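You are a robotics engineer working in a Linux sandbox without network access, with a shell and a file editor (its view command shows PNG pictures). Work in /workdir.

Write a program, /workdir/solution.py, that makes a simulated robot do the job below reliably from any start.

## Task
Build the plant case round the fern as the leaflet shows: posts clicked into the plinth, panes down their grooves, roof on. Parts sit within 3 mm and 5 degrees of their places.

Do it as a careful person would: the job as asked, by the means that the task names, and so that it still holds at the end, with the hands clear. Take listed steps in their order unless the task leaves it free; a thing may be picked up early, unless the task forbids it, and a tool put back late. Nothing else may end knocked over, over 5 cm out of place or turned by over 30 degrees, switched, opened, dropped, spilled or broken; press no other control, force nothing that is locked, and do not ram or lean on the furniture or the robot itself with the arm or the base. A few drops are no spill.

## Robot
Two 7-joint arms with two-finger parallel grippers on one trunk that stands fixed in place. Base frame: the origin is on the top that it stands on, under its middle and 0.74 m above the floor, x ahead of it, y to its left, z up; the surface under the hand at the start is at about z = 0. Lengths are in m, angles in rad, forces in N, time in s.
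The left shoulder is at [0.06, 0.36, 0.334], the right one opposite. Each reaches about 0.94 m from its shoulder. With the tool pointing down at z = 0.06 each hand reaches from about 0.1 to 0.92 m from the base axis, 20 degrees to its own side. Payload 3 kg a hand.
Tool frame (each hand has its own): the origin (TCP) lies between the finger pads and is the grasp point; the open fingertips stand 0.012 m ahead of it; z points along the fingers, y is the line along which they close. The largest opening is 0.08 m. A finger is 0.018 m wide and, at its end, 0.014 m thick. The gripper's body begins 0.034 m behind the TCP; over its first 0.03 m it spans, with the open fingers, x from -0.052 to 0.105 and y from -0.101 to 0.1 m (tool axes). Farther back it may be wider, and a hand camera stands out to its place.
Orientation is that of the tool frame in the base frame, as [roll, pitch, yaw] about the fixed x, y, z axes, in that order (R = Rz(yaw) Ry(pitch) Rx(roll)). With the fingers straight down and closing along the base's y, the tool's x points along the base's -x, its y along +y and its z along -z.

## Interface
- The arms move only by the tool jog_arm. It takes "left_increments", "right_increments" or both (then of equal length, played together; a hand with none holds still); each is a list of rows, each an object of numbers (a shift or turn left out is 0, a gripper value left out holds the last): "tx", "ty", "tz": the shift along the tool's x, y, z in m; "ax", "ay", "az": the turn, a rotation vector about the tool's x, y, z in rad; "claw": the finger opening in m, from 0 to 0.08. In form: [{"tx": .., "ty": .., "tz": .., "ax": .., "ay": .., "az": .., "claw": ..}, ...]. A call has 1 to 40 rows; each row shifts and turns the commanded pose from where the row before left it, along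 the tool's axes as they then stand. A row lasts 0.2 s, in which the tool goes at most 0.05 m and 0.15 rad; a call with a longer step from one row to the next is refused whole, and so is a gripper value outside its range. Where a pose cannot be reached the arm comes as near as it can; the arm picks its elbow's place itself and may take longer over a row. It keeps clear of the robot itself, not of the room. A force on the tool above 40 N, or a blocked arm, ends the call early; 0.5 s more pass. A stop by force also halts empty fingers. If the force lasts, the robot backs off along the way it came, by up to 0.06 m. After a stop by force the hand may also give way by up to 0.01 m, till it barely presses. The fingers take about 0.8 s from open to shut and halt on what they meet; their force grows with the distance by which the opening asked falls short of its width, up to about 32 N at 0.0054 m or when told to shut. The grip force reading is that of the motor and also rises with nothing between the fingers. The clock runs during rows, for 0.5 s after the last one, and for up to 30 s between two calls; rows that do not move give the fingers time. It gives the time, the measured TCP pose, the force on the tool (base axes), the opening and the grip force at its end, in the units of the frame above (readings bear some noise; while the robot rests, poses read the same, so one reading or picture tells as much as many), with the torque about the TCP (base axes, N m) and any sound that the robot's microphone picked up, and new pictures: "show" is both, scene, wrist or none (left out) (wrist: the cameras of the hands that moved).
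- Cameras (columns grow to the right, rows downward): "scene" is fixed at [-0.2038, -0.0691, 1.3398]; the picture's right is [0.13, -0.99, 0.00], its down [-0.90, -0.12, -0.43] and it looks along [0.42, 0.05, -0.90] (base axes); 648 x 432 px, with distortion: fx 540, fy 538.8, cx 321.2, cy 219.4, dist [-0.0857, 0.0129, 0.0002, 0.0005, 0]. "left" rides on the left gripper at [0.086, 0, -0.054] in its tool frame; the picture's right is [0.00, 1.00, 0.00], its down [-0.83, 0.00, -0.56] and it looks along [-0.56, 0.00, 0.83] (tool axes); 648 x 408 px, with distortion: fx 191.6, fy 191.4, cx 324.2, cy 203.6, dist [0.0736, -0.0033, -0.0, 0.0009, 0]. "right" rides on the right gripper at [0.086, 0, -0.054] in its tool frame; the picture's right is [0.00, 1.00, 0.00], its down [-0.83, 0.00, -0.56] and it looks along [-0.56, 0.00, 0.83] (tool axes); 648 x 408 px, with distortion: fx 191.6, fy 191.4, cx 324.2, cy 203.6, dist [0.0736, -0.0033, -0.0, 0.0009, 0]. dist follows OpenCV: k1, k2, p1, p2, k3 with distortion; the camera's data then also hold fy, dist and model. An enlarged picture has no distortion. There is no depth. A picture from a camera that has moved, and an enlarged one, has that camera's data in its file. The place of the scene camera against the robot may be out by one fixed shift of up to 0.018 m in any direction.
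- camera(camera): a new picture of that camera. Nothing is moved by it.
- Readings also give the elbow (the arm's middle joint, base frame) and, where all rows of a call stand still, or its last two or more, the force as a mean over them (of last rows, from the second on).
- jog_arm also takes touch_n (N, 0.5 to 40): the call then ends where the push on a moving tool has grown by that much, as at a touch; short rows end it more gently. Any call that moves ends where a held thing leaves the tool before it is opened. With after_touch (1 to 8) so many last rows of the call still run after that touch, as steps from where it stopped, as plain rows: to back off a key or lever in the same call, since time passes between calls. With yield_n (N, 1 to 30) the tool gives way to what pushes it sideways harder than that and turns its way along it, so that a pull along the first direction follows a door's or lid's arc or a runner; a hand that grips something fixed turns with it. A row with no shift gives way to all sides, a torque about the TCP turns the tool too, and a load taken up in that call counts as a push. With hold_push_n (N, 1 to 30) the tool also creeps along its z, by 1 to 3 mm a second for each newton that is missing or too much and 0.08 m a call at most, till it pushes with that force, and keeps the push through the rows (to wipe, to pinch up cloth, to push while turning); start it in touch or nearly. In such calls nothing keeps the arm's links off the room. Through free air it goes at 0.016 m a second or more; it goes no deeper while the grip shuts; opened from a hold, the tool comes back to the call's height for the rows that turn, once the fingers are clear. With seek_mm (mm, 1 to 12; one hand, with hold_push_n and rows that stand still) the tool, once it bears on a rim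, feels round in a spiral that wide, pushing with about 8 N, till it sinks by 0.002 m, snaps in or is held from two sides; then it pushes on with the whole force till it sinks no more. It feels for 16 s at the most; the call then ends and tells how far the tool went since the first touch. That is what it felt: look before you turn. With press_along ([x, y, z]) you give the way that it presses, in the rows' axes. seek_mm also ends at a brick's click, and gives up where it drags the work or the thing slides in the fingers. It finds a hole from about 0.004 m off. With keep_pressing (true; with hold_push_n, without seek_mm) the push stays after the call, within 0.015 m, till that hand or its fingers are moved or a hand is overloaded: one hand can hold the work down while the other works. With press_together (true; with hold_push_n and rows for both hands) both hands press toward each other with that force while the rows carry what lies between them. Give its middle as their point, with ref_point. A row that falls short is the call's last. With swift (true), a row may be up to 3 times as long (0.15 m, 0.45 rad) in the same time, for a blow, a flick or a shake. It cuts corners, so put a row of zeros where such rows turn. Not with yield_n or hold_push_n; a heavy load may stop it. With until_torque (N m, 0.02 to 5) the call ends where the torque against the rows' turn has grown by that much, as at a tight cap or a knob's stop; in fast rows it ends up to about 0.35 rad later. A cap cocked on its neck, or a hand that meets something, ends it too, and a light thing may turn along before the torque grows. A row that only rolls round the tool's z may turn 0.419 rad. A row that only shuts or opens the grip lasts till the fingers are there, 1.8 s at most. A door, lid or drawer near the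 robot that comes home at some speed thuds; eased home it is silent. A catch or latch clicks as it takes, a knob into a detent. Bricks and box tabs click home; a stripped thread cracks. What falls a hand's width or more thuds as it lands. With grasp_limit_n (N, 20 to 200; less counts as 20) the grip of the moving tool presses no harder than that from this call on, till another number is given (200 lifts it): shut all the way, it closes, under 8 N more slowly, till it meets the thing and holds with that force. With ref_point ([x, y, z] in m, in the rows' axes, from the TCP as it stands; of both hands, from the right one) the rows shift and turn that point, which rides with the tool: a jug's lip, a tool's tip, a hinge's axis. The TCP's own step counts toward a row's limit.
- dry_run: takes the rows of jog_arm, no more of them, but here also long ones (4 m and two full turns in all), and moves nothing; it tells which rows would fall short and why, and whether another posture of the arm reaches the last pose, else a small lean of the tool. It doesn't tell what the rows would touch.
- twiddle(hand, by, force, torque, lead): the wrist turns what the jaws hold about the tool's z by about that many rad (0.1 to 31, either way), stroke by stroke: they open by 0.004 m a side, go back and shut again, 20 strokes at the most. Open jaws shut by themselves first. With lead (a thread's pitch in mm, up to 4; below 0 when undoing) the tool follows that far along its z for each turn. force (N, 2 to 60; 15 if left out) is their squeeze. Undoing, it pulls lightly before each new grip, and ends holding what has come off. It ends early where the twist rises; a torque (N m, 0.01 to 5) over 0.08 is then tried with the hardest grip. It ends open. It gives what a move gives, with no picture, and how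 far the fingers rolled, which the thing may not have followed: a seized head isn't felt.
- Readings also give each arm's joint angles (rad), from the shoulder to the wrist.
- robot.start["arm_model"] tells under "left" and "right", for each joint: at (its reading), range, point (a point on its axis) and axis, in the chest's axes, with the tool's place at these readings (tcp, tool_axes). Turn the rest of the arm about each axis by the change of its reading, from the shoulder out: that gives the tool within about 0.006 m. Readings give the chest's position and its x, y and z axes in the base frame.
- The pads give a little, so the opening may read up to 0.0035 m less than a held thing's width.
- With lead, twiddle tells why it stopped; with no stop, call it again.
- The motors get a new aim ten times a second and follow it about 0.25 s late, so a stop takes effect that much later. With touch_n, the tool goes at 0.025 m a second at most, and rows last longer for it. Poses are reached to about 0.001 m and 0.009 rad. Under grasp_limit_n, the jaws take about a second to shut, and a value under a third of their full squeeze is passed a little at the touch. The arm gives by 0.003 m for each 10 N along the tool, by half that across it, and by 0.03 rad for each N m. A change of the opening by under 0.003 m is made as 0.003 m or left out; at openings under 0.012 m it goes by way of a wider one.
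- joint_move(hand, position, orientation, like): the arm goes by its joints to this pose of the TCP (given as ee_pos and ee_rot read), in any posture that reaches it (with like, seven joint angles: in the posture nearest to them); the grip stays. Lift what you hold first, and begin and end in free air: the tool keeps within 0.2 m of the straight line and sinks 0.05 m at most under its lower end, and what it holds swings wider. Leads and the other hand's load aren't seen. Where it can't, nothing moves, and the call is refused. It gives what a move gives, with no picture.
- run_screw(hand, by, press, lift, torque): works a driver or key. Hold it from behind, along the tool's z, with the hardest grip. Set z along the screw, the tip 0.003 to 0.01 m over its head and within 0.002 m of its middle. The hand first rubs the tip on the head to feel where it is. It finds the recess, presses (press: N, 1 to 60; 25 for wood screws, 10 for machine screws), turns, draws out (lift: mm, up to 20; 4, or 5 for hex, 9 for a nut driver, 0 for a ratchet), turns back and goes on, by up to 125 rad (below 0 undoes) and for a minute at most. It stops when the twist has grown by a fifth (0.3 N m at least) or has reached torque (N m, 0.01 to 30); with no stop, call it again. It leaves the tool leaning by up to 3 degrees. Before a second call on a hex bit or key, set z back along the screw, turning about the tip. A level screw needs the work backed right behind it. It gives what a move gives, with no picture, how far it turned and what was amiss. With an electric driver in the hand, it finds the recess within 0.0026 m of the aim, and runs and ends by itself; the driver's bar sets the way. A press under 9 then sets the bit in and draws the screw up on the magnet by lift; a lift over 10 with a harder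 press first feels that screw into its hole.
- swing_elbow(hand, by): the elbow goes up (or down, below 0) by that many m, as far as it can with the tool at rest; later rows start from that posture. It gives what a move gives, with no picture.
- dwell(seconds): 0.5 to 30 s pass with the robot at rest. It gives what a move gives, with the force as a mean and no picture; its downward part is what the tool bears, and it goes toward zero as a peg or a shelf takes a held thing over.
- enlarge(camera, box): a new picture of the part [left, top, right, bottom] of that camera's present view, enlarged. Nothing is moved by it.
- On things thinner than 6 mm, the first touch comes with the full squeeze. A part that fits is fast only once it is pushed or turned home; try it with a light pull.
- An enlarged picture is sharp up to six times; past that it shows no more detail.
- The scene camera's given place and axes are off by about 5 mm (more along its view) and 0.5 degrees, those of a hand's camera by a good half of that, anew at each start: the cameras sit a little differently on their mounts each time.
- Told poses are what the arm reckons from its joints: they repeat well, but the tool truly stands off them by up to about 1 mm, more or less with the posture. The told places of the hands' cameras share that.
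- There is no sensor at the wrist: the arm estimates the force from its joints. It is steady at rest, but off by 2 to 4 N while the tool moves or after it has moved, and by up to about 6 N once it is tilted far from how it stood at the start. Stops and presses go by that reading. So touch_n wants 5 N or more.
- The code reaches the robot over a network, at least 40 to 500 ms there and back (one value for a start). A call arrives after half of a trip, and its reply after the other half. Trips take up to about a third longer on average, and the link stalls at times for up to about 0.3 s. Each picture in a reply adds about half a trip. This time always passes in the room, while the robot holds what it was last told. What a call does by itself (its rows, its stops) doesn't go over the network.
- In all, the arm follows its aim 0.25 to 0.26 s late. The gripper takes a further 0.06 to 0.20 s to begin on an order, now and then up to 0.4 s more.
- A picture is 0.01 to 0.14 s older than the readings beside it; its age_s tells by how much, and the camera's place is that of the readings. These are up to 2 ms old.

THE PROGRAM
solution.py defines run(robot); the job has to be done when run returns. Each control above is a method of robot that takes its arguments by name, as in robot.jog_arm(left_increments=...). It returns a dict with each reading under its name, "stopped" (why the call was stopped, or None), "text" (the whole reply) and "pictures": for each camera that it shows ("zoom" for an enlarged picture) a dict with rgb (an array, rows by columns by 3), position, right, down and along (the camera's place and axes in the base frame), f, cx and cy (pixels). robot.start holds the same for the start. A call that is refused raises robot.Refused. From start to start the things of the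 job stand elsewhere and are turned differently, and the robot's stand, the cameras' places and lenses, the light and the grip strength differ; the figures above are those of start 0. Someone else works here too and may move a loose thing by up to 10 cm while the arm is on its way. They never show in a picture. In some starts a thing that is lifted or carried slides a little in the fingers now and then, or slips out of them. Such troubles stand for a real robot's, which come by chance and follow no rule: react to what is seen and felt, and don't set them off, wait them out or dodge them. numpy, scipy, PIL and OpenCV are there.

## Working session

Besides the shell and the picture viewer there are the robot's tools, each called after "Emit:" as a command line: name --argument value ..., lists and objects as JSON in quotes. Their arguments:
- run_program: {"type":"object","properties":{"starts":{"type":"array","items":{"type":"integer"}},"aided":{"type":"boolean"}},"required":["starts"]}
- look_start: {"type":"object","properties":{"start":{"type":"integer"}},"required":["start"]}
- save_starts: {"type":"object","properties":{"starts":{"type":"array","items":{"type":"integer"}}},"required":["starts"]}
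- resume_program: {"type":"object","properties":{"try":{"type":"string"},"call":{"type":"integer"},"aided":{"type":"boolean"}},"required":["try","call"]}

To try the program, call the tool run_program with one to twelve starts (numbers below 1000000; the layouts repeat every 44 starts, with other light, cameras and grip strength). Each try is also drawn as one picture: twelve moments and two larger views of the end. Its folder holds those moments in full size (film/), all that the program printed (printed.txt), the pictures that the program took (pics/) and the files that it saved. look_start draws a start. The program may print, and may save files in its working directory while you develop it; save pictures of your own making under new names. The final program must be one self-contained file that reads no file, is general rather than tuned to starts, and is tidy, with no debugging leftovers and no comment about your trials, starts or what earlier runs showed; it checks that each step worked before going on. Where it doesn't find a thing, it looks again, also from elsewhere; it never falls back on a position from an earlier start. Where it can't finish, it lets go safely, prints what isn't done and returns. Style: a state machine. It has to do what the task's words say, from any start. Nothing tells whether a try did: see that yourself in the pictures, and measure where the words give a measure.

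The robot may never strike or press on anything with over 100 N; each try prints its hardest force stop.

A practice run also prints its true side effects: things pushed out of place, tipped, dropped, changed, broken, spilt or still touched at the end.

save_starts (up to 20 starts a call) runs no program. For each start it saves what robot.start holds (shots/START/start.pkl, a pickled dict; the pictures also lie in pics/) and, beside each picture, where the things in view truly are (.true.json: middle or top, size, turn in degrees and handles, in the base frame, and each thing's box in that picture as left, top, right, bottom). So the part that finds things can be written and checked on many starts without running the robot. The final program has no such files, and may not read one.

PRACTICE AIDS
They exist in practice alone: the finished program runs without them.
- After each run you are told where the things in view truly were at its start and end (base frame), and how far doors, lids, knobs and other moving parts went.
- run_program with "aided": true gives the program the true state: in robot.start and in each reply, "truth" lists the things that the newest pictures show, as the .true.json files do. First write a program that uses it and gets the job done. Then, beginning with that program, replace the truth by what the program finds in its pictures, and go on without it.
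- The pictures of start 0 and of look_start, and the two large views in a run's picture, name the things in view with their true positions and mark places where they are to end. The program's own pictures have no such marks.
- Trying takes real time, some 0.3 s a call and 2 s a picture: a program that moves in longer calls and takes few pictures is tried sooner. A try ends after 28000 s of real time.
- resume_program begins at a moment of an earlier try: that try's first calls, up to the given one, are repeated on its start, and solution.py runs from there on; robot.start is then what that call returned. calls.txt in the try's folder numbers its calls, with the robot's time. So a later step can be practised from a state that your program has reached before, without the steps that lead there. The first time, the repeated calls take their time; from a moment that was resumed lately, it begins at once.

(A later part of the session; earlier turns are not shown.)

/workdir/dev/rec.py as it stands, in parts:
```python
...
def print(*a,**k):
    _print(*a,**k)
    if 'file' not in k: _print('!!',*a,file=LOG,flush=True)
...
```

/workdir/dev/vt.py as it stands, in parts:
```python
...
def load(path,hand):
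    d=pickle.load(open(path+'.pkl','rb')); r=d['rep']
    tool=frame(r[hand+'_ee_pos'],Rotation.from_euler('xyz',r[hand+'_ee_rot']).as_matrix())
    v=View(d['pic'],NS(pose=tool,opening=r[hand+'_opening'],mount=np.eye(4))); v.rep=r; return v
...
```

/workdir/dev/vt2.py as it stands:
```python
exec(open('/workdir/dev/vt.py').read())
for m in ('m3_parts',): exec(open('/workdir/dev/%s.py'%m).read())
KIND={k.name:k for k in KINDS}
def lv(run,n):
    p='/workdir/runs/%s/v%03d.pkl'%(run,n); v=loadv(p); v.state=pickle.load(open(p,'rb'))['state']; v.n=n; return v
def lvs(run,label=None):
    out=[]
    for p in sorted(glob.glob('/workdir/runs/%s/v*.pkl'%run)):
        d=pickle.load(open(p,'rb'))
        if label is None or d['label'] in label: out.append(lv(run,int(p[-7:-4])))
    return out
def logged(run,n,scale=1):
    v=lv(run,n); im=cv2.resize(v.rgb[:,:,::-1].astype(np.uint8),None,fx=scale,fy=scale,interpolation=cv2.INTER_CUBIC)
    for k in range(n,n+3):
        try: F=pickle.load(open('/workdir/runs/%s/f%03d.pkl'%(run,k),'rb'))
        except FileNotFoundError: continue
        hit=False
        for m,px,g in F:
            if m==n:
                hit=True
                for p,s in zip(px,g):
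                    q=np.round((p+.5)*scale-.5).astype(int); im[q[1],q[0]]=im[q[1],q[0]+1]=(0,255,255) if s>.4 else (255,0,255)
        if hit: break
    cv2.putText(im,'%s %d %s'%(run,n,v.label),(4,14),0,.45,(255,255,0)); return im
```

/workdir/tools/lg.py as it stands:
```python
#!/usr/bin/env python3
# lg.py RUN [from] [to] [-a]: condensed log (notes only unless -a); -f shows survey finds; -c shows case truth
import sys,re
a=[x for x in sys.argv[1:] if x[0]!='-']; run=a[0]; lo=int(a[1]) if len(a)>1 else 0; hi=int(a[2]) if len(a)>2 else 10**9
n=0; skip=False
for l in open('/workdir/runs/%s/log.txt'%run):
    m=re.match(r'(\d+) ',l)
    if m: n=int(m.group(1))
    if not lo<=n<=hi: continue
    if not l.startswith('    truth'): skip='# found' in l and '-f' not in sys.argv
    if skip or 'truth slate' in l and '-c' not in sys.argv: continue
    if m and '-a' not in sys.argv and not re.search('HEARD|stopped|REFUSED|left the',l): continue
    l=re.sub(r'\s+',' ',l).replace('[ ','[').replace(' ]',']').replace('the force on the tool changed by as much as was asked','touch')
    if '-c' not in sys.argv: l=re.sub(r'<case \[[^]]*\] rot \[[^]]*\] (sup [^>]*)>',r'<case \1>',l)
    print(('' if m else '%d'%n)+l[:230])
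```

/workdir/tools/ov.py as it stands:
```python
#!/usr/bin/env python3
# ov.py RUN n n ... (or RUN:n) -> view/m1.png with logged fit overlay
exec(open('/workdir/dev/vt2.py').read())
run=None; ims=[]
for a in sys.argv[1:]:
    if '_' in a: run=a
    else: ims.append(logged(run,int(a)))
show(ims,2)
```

```bash
cd /workdir; python3 tools/lg.py 029_start18 31 42 -a | cut -c1-220; python3 tools/lg.py 029_start27 36 44 -a | cut -c1-220; python3 tools/lg.py 029_start23 150 200 | grep -B3 "did not come" | cut -c1-220
```

```text
31 survey enlarge {'camera': 'left', 'box': [111, 0, 537, 267]} 
31 # calibrated left <case sup 0.70/109> [0.4 -1.8 -0.1] rot [0.15 0.08 0.05] 
31 # plan fern right 2.8124 [0. 0. 42.] rot [180. -65. 180.] 
32 approach jog right t 69.6 [0.3928, -0.3597, 0.7927] [3.138, 0.642, 3.14] F [3.0, -0.3, 0.6] o 0.0738 {'e': '0.2 0.2 0.2'} 
33 approach joi left t 71.8 [0.5208, 0.1163, 0.4723] [-2.828, 0.079, -2.71] F [0.4, 2.2, -0.2] o 0.0801 {'e': '-0.5 0.8 0.1'} 
34 approach joi left t 73.9 [0.3918, 0.3606, 0.7928] [-3.135, 0.642, -3.14] F [0.7, -0.4, 1.4] o 0.0801 {'e': '-0.7 0.4 0.3'} 
35 approach joi right t 76.1 [0.5081, -0.2471, 0.4989] [-2.979, 0.016, -2.916] F [0.2, 0.9, 2.0] o 0.0738 {'e': '-0.4 -0.5 0.9'} 
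36 approach joi right t 77.5 [0.4129, -0.1823, 0.2213] [-2.902, -0.59, -2.662] F [1.7, 1.5, 1.3] o 0.0738 {'e': '-0.6 -0.3 -0.1'} 
37 approach joi right t 79.7 [0.2028, -0.2113, 0.0709] [-3.131, -1.12, -2.105] F [-2.3, -0.2, -0.1] o 0.0738 {'e': '0.9 -0.1 0.3'} 
38 sight enlarge {'camera': 'right', 'box': [186, 100, 468, 277]} 
38 # sight <fern [175. -259.1 -1.1] rot [-0.21 -0.08 60.] sup 0.66/0> 
38 truth potted button fern [0.174, -0.261, 0.051] yaw -163.0 tilt 0 mine-true [0.9 1.9 -1.6] yaw 60.0 tilt 0.2 
39 sight jog right t 80.8 [0.2029, -0.2124, 0.066] [-3.134, -1.134, -2.102] F [0.1, 0.0, -0.5] o 0.0738 {'touch_n': 10, 'e': '0.9 -0.4 -0.3'} 
40 take jog right t 83.9 [0.1759, -0.2587, 0.0413] [-3.134, -1.133, -2.099] F [0.0, 0.8, 0.4] o 0.0738 {'touch_n': 8, 'e': '1.0 0.4 0.4'} 
41 take jog right t 85.7 [0.1759, -0.2587, 0.0413] [-3.133, -1.133, -2.103] F [-0.4, 1.0, 0.3] o 0.0546 {'e': '1.0 0.4 0.4'} 
42 take jog right t 87.3 [0.1756, -0.2591, 0.0917] [-3.133, -1.129, -2.101] F [0.2, -0.2, 1.7] o 0.0483 {'e': '0.7 -0.0 0.8'} stopped in row 4 (right hand): the held thing left the tool 
42!! take: the fern did not come up 
36 approach joi right t 90.2 [0.4103, -0.146, 0.2401] [-2.684, -0.656, -2.32] F [-1.9, 1.6, 3.1] o 0.0741 {'e': '-0.7 -0.4 0.1'} 
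37 approach joi right t 92.6 [0.2346, -0.1704, 0.0754] [-3.133, -1.133, -1.316] F [-2.8, 1.8, 2.6] o 0.0741 {'e': '0.7 0.5 0.2'} 
38 sight enlarge {'camera': 'right', 'box': [183, 102, 474, 285]} 
38 # sight <fern [247.9 -222.4 8.9] rot [-0.08 0.04 105.] sup 0.51/0> 
38 truth potted button fern [0.247, -0.223, 0.06] yaw 146.0 tilt 0 mine-true [0.8 0.6 -0.6] yaw 105.0 tilt 0.1 
39 sight jog right t 94.4 [0.234, -0.1694, 0.0763] [-3.131, -1.133, -1.316] F [-3.0, 1.4, 1.7] o 0.0741 {'touch_n': 10, 'e': '0.3 0.4 0.1'} 
40 take jog right t 97.7 [0.2481, -0.2231, 0.0511] [-3.133, -1.135, -1.314] F [-3.2, 2.0, 3.3] o 0.0741 {'touch_n': 8, 'e': '0.2 -0.7 0.2'} 
41 take jog right t 99.7 [0.2487, -0.2224, 0.0512] [-3.131, -1.133, -1.316] F [-3.6, 1.3, 3.5] o 0.0545 {'e': '0.8 -0.0 0.3'} 
42 take jog right t 101.4 [0.248, -0.2228, 0.1011] [-3.133, -1.133, -1.317] F [-2.2, 0.9, 1.3] o 0.0545 {'e': '0.1 -0.4 0.2'} 
43 carry_over joi right t 105.2 [0.2858, -0.0036, 0.1089] [-3.126, -1.136, -2.435] F [-3.0, 1.8, 3.2] o 0.0377 {'e': '-13.5 -32.5 -5.5'} stopped (right hand): the held thing left the tool 
43!! carry_over: the right arm was stopped on its way 
44 recover jog right t 106.7 [0.2855, -0.0043, 0.108] [-3.126, -1.138, -2.435] F [-2.8, 1.7, 3.5] o 0.0743 {'e': '-0.3 -0.7 -0.9'} 
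152 take jog right t 290.4 [0.387, 0.1125, 0.0759] [-3.14, -0.785, 2.363] F [1.2, -2.7, -0.8] o 0.0 {'e': '-0.5 -0.1 -0.6'} stopped in row 4 (right hand): the held thing left the tool 
152!! take: the post did not come up 
```

View /workdir/runs/029_start18/film.png

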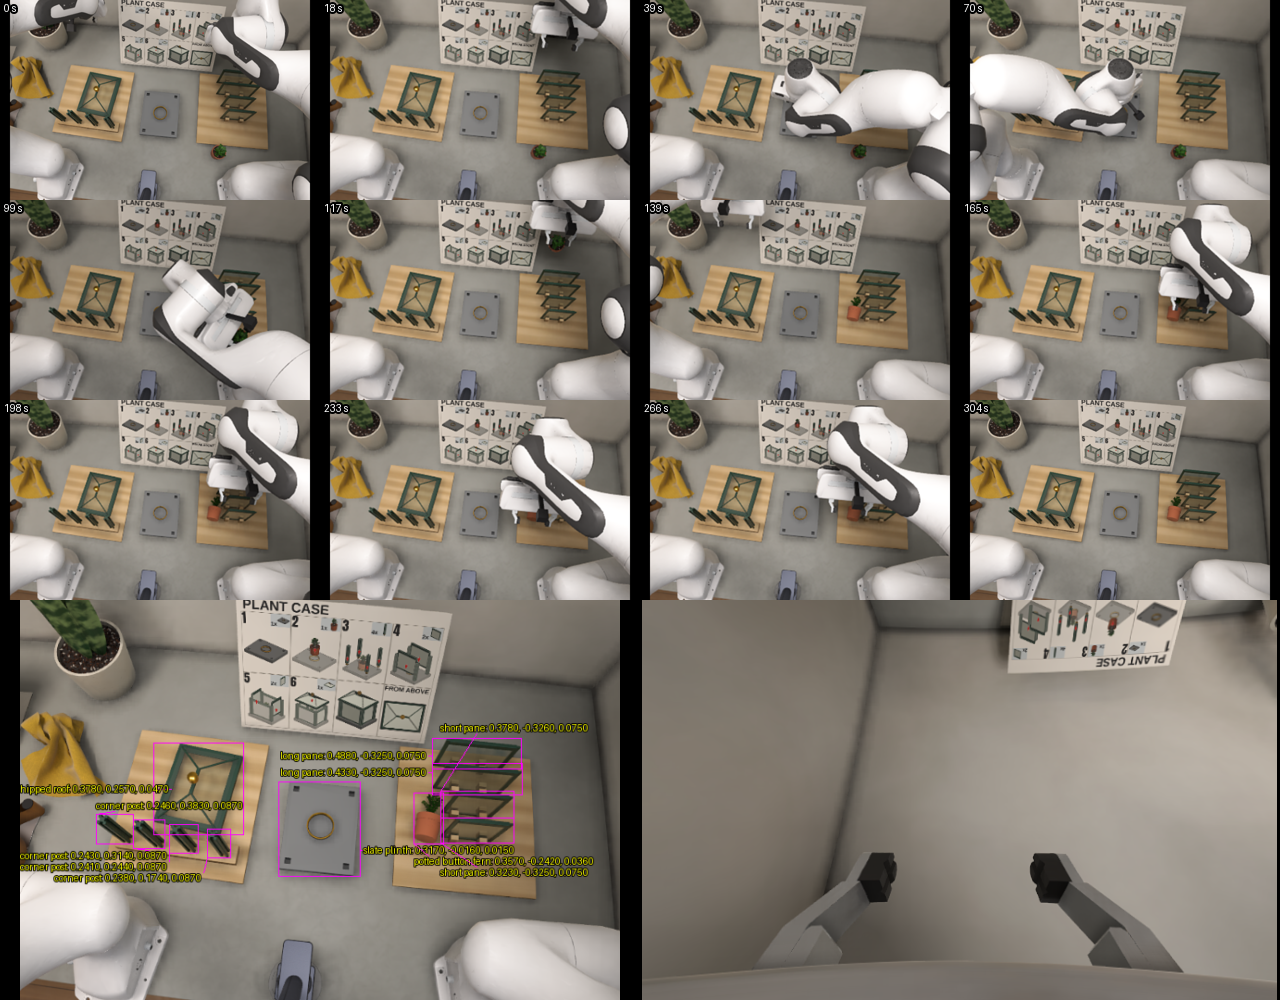

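```bash
cd /workdir && python3 tools/lg.py 029_start29 100 204 | grep -v "# case" | grep -E "stopped|!!|sight|plan|truth" | cut -c1-210 | head -24; python3 tools/lg.py 029_start19 120 175 | grep -E "stopped|!!|sight|plan|truth" | cut -c1-200 | tail -9; python3 - <<'E'
import pickle,glob,numpy as np
last={}
for p in sorted(glob.glob('/workdir/runs/029_start25/v*.pkl')):
    d=pickle.load(open(p,'rb'))
    for t in d['rep']['truth']:
        if t['name'] in('case leaflet','left case parts board'):
            c=(np.round(t['centre'],3).tolist(),t['yaw'])
            if last.get(t['name'],(c,))[0]!=c: print(t['name'],last[t['name']],'->',c,p[-8:])
            last[t['name']]=(c,p[-8:])
E
```

```text
101 click jog left t 198.5 [0.4973, 0.0309, 0.1312] [3.14, -0.691, -0.036] F [-2.5, -1.3, 3.1] o 0.0179 {'touch_n': 18, 'e': '-0.5 -1.6 10.4'} stopped in row 7 (left hand): touch HEARD snap 
105 truth corner post [0.496, 0.031, 0.082] yaw -2.0 tilt 0 mine-true [0.8 0.5 0.4] yaw 177.8 tilt 0.2 
105 # plan post right 2.4934 [0. 0. 124.] rot [180. -40. 180.] 
112 # sight <post [244.3 287.7 12.] rot [-0.19 -0.48 -92.53] sup 0.62/0> 
112 truth corner post [0.246, 0.289, 0.087] yaw -92.0 tilt 0 mine-true [-1.4 -0.7 0.] yaw -92.5 tilt 0.5 
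119!! carry_over: dropped by the test 
141 # plan post right 6.8960 [-11. 0. 28.] rot [-0. 90. 0.] 
148 # sight <post [331.2 249.2 18.4] rot [-180. 86.73 158.05] sup 0.50/0> 
148 truth corner post [0.401, 0.221, 0.015] yaw -112.0 tilt 94 mine-true [-0.4 0.2 -0.9] yaw 158.0 tilt 93.3 
150 # sight <post [331. 249.1 18.4] rot [180. 86.64 157.93] sup 0.48/0> 
150 truth corner post [0.401, 0.221, 0.015] yaw -112.0 tilt 94 mine-true [-0.7 -0.1 -1.] yaw 157.9 tilt 93.4 
154 # plan post right 10.6565 [-7.8 0. 126.] rot [180. 45. 180.] 
154!! lay_aside: the right arm has no free way 
165 # plan post right 10.5117 [-7.8 0. 126.] rot [180. 45. 180.] 
172 lay_aside jog right t 365.4 [0.3923, -0.4201, 0.0202] [3.138, 0.0, 3.142] F [-1.6, 1.4, -1.0] o 0.0172 {'touch_n': 5, 'e': '-0.7 -0.1 12.6'} stopped in row 8 (right hand): touch 
174!! the post is laid aside for a new grip 
174 # plan post right 10.5185 [-7.8 0. 126.] rot [180. 45. 180.] 
178 sight jog right t 376.4 [0.4988, -0.4491, 0.0957] [-3.142, -0.782, 3.141] F [-3.2, -0.2, -1.7] o 0.0402 {'e': '-5.7 20.9 -5.5'} stopped in row 2 (right hand): the force on the tool passed its limit at 40 N 
181 # sight <post [366.5 -416.9 8.5] rot [0.38 90. 0.] sup 0.52/0> 
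181 truth corner post [0.441, -0.419, 0.009] yaw -90.0 tilt 90 mine-true [0.5 1.6 -0.5] yaw -90.4 tilt 90.0 
189 truth corner post [0.34, 0.156, 0.251] yaw -2.0 tilt 0 mine-true [-0.8 -0.4 1.5] yaw 87.8 tilt 0.1 
193 truth corner post [0.341, 0.157, 0.102] yaw -2.0 tilt 0 mine-true [-1. -0.6 1.2] yaw 87.9 tilt 0.3 
198 truth corner post [0.34, 0.157, 0.1] yaw -2.0 tilt 0 mine-true [-1.1 -0.5 0.9] yaw 87.9 tilt 0.3 
200 click jog right t 413.6 [0.3396, 0.1484, 0.1341] [3.138, 0.787, -1.611] F [-2.6, -2.5, -2.7] o 0.0179 {'touch_n': 18, 'e': '0.9 -0.9 12.6'} stopped in row 6 (right hand): touch HEARD snap 
140 lay_aside jog left t 255.8 [0.2645, 0.4536, 0.0198] [3.141, 0.003, 0.787] F [1.0, 0.2, -0.6] o 0.0169 {'touch_n': 5, 'e': '1.0 0.1 12.4'} stopped in row 7 (left hand): touch 
142!! the post is laid aside for a new grip 
142 # plan post left 10.9391 [-7.8 0. 126.] rot [180. 45. 180.] 
149 # sight <post [206.5 397.5 10.3] rot [-45.33 90. 0.] sup 0.61/0> 
149 truth corner post [0.26, 0.45, 0.009] yaw 45.0 tilt 90 mine-true [-0.8 0.9 1.3] yaw -44.7 tilt 90.0 
151 take jog left t 273.8 [0.2956, 0.4867, 0.0398] [3.134, -0.781, -2.346] F [1.9, 0.3, 1.7] o 0.04 {'touch_n': 8, 'e': '0.5 -0.4 21.6'} stopped in row 7 (left hand): touch 
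152 take jog left t 274.8 [0.2957, 0.4877, 0.0398] [3.133, -0.781, -2.344] F [2.5, 1.0, 4.5] o 0.04 {'touch_n': 8, 'e': '0.6 0.6 21.6'} stopped in row 2 (left hand): touch 
152!! take: the hand met something at the post 
173 # plan post left 11.5497 [-8. 0. 110.] rot [180. 52. 180.] 
case leaflet (([0.647, -0.055, 0.133], -90.0), 'v051.pkl') -> ([0.656, -0.054, 0.134], -90.0) v060.pkl
case leaflet (([0.656, -0.054, 0.134], -90.0), 'v061.pkl') -> ([0.654, -0.054, 0.133], -90.0) v082.pkl
left case parts board (([0.344, 0.241, 0.014], -92.0), 'v102.pkl') -> ([0.34, 0.247, 0.014], -94.0) v119.pkl
```

```bash
cd /workdir && python3 tools/lg.py 029_start25 51 60 -a | cut -c1-190; python3 tools/lg.py 029_start25 102 119 -a | cut -c1-190;  python3 tools/lg.py 029_start29 174 181 -a | cut -c1-190; python3 tools/ov.py 029_start29 179 181 029_start19 149 029_start25 60
```

```text
51 line_up enlarge {'camera': 'right', 'box': [134, 147, 548, 408]} 
51 # both <case sup 0.57/23> <fern held [-38.1 -0. 17.8] rot [-180. 65. -180.] sup 0.22/13> 
51 truth potted button fern [0.346, -0.087, 0.087] yaw -166.0 tilt 0 mine-true [-0.2 -0.7 -1.] yaw -9.6 tilt 0.2 
52 enter jog right t 94.8 [0.3458, -0.0877, 0.0777] [-3.134, -1.133, 2.967] F [0.7, -0.1, 1.5] o 0.0544 {'touch_n': 12, 'e': '0.2 0.3 0.2'} 
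53 enter jog right t 95.6 [0.3457, -0.0876, 0.0754] [-3.134, -1.133, 2.967] F [0.6, 2.2, 0.7] o 0.0544 {'touch_n': 10, 'e': '0.1 0.3 0.5'} 
54 enter jog right t 96.3 [0.3457, -0.0884, 0.0753] [-3.134, -1.133, 2.965] F [0.7, 1.2, 0.1] o 0.0544 {'e': '0.2 -0.1 0.4'} 
55 enter jog right t 97.1 [0.3457, -0.0883, 0.0753] [-3.134, -1.133, 2.965] F [0.7, 1.3, 0.0] o 0.0544 {'e': '0.3 -0.5 0.4'} 
56 enter jog right t 97.9 [0.3447, -0.0875, 0.0749] [-3.134, -1.133, 2.965] F [0.9, -0.1, 0.1] o 0.0544 {'e': '-0.6 -0.0 0.0'} 
56 # hover <fern held [-38.1 -0. 17.8] rot [-180. 65. -180.] sup 0.22/13> [-0.8888 0.4386 0.0434] 
56 truth potted button fern [0.344, -0.087, 0.085] yaw -166.0 tilt 0 mine-true [0.7 -0.5 -1.6] yaw -9.7 tilt 0.2 
57 enter jog right t 100.4 [0.3457, -0.0872, 0.0631] [-3.133, -1.133, 2.963] F [0.7, 1.0, 1.1] o 0.0544 {'touch_n': 6, 'e': '0.4 0.3 2.3'} stopped in row 8 (right hand): touch 
57 # entered 0.0078 
57 # lowered -0.0002 
58 release jog right t 101.6 [0.3457, -0.0872, 0.0631] [-3.133, -1.133, 2.963] F [1.0, 1.1, 0.9] o 0.0745 {'e': '0.4 0.3 0.0'} 
59 release jog right t 102.9 [0.3989, -0.0964, 0.0887] [-3.135, -1.131, 2.967] F [0.5, 1.4, 1.8] o 0.0745 {'e': '0.0 0.0 0.2'} 
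60 check enlarge {'camera': 'right', 'box': [103, 106, 582, 408]} 
102 sight enlarge {'camera': 'right', 'box': [185, 123, 479, 309]} 
102 # sight <post [277.5 65. 17.3] rot [0. -89.83 -114.63] sup 0.50/0> 
102 truth corner post [0.308, 0.134, 0.018] yaw 144.0 tilt 90 mine-true [0.7 -0.9 -0.5] yaw -114.6 tilt 89.8 
103 sight jog right t 179.3 [0.3296, 0.1788, 0.0931] [-3.14, -0.005, 0.654] F [0.3, -0.6, 1.4] o 0.0405 {'touch_n': 10, 'e': '0.0 0.2 0.4'} 
104 take jog right t 182.7 [0.3299, 0.1787, 0.0223] [-3.14, -0.003, 0.654] F [1.4, -0.4, 2.4] o 0.0405 {'touch_n': 8, 'e': '0.3 0.1 -0.4'} 
105 take jog right t 183.7 [0.3304, 0.178, 0.0222] [3.141, -0.003, 0.662] F [0.9, -1.9, 2.3] o 0.0173 {'e': '0.8 -0.6 -0.5'} 
106 take jog right t 185.1 [0.33, 0.1786, 0.0726] [-3.14, -0.003, 0.655] F [0.9, -1.3, -0.1] o 0.0173 {'e': '0.4 0.0 -0.1'} 
106 # plan post left 9.3009 [-7.8 0. 126.] rot [180. 45. 180.] 
107 lay_aside joi right t 192.1 [0.4162, 0.114, 0.0732] [3.137, -0.002, -0.78] F [-1.1, -0.4, 1.2] o 0.0173 {'e': '0.8 -0.6 0.2'} 
108 lay_aside jog right t 193.8 [0.4158, 0.1146, 0.0429] [-3.142, 0.004, -0.787] F [0.9, 0.1, 2.7] o 0.0173 {'touch_n': 10, 'e': '0.4 -0.0 -0.1'} 
109 lay_aside jog right t 195.9 [0.4161, 0.1144, 0.0222] [-3.142, 0.004, -0.787] F [0.4, 0.9, 2.2] o 0.0173 {'touch_n': 5, 'e': '0.7 -0.2 11.6'} stopped in row 8 (right hand): touch 
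110 lay_aside jog right t 196.9 [0.4162, 0.1144, 0.0222] [-3.142, 0.004, -0.787] F [0.3, 1.3, 1.7] o 0.0405 {'e': '0.8 -0.2 0.0'} 
111 lay_aside jog right t 198.3 [0.4152, 0.114, 0.0918] [-3.142, 0.002, -0.787] F [0.8, 1.2, 0.6] o 0.0405 {'e': '-0.2 -0.6 -0.4'} 
111!! the post is laid aside for a new grip 
111 # plan post left 9.3705 [-7.8 0. 126.] rot [180. 45. 180.] 
112 approach jog left t 200.9 [0.3922, 0.3603, 0.7926] [-3.141, 0.641, -3.14] F [-0.8, -1.2, -0.5] o 0.0401 {'e': '-0.1 0.0 -0.0'} 
113 approach joi right t 201.9 [0.3911, 0.1404, 0.1522] [-3.14, 0.002, -0.787] F [1.0, -0.5, 2.1] o 0.0405 {'e': '0.4 0.0 0.7'} 
114 approach joi right t 204.3 [0.5717, -0.0945, 0.5103] [-2.857, 0.169, -1.971] F [0.3, -2.1, 3.1] o 0.0405 {'e': '0.2 0.4 -0.5'} 
115 approach joi right t 206.9 [0.3943, -0.3595, 0.7917] [-3.141, 0.642, 3.141] F [0.8, -2.0, 2.1] o 0.0405 {'e': '1.7 0.3 -0.8'} 
116 approach joi left t 209.5 [0.5572, 0.2134, 0.4455] [2.999, -0.094, 2.822] F [1.3, -0.6, 0.8] o 0.0401 {'e': '-0.3 0.1 0.6'} 
117 approach joi left t 211.4 [0.4164, 0.1136, 0.0962] [3.135, -0.784, 2.356] F [0.8, 3.5, 1.5] o 0.0401 {'e': '-0.4 -0.1 1.0'} 
118 sight jog left t 213.1 [0.3908, 0.0685, 0.1095] [-3.14, -0.787, 2.353] F [0.0, 0.0, 0.0] o 0.0401 {'e': '-0.6 0.1 0.1'} 
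119 sight enlarge {'camera': 'left', 'box': [200, 99, 561, 326]} 
174 lay_aside jog right t 368.5 [0.3929, -0.4203, 0.0905] [3.14, 0.002, 3.142] F [-0.1, 1.2, -2.2] o 0.0402 {'e': '-0.1 -0.3 0.3'} 
174!! the post is laid aside for a new grip 
174 # plan post right 10.5185 [-7.8 0. 126.] rot [180. 45. 180.] 
175 approach jog right t 371.5 [0.393, -0.4202, 0.0904] [3.14, 0.002, 3.142] F [0.0, 1.2, -2.1] o 0.0402 {'e': '-0.0 -0.2 0.2'} 
176 approach joi right t 373.4 [0.465, -0.4366, 0.1041] [-3.136, -0.398, -3.072] F [-1.8, -1.1, -0.8] o 0.0402 {'e': '0.2 -0.2 -0.2'} 
177 approach joi right t 375.1 [0.4902, -0.4195, 0.0877] [-3.142, -0.784, -3.142] F [-2.6, -0.7, -1.4] o 0.0402 {'e': '-0.1 0.5 0.7'} 
178 sight jog right t 376.4 [0.4988, -0.4491, 0.0957] [-3.142, -0.782, 3.141] F [-3.2, -0.2, -1.7] o 0.0402 {'e': '-5.7 20.9 -5.5'} stopped in row 2 (right hand): the force on the tool passe
179 sight enlarge {'camera': 'right', 'box': [169, 100, 536, 331]} 
180 sight jog right t 378.1 [0.4906, -0.4195, 0.0873] [-3.14, -0.782, 3.141] F [-2.4, -1.4, 0.3] o 0.0402 {'e': '0.3 0.5 0.3'} 
181 sight enlarge {'camera': 'right', 'box': [124, 102, 514, 348]} 
181 # sight <post [366.5 -416.9 8.5] rot [0.38 90. 0.] sup 0.52/0> 
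181 truth corner post [0.441, -0.419, 0.009] yaw -90.0 tilt 90 mine-true [0.5 1.6 -0.5] yaw -90.4 tilt 90.0 
```

```bash
cd /workdir && ls && wc -l dev/m*.py dev/rec.py && cat build.sh
```

```text
__pycache__
bak
build.sh
dev
pics
runs
shots
solution.py
start0
tools
view
    88 dev/m0_head.py
   361 dev/m1_motion.py
   370 dev/m2_vision.py
   143 dev/m2b_find.py
   251 dev/m3_parts.py
   617 dev/m4_job.py
    95 dev/rec.py
  1925 total
#!/bin/bash
# build.sh dev [RUN CALL] -> solution.py with recorder (resuming from a snapshot) ; build.sh final -> tidy
cd /workdir
if [ "$1" = final ]; then
  cat dev/m0_head.py dev/m1_motion.py dev/m2_vision.py dev/m2b_find.py dev/m3_parts.py dev/m4_job.py | python3 tools/strip.py > solution.py
else
  cat dev/m0_head.py dev/m1_motion.py dev/m2_vision.py dev/m2b_find.py dev/m3_parts.py dev/m4_job.py dev/rec.py > solution.py
  [ -n "$2" ] && echo "RESUME=('$2',$3)" >> solution.py
fi
python3 -m py_compile solution.py && wc -l solution.py
```

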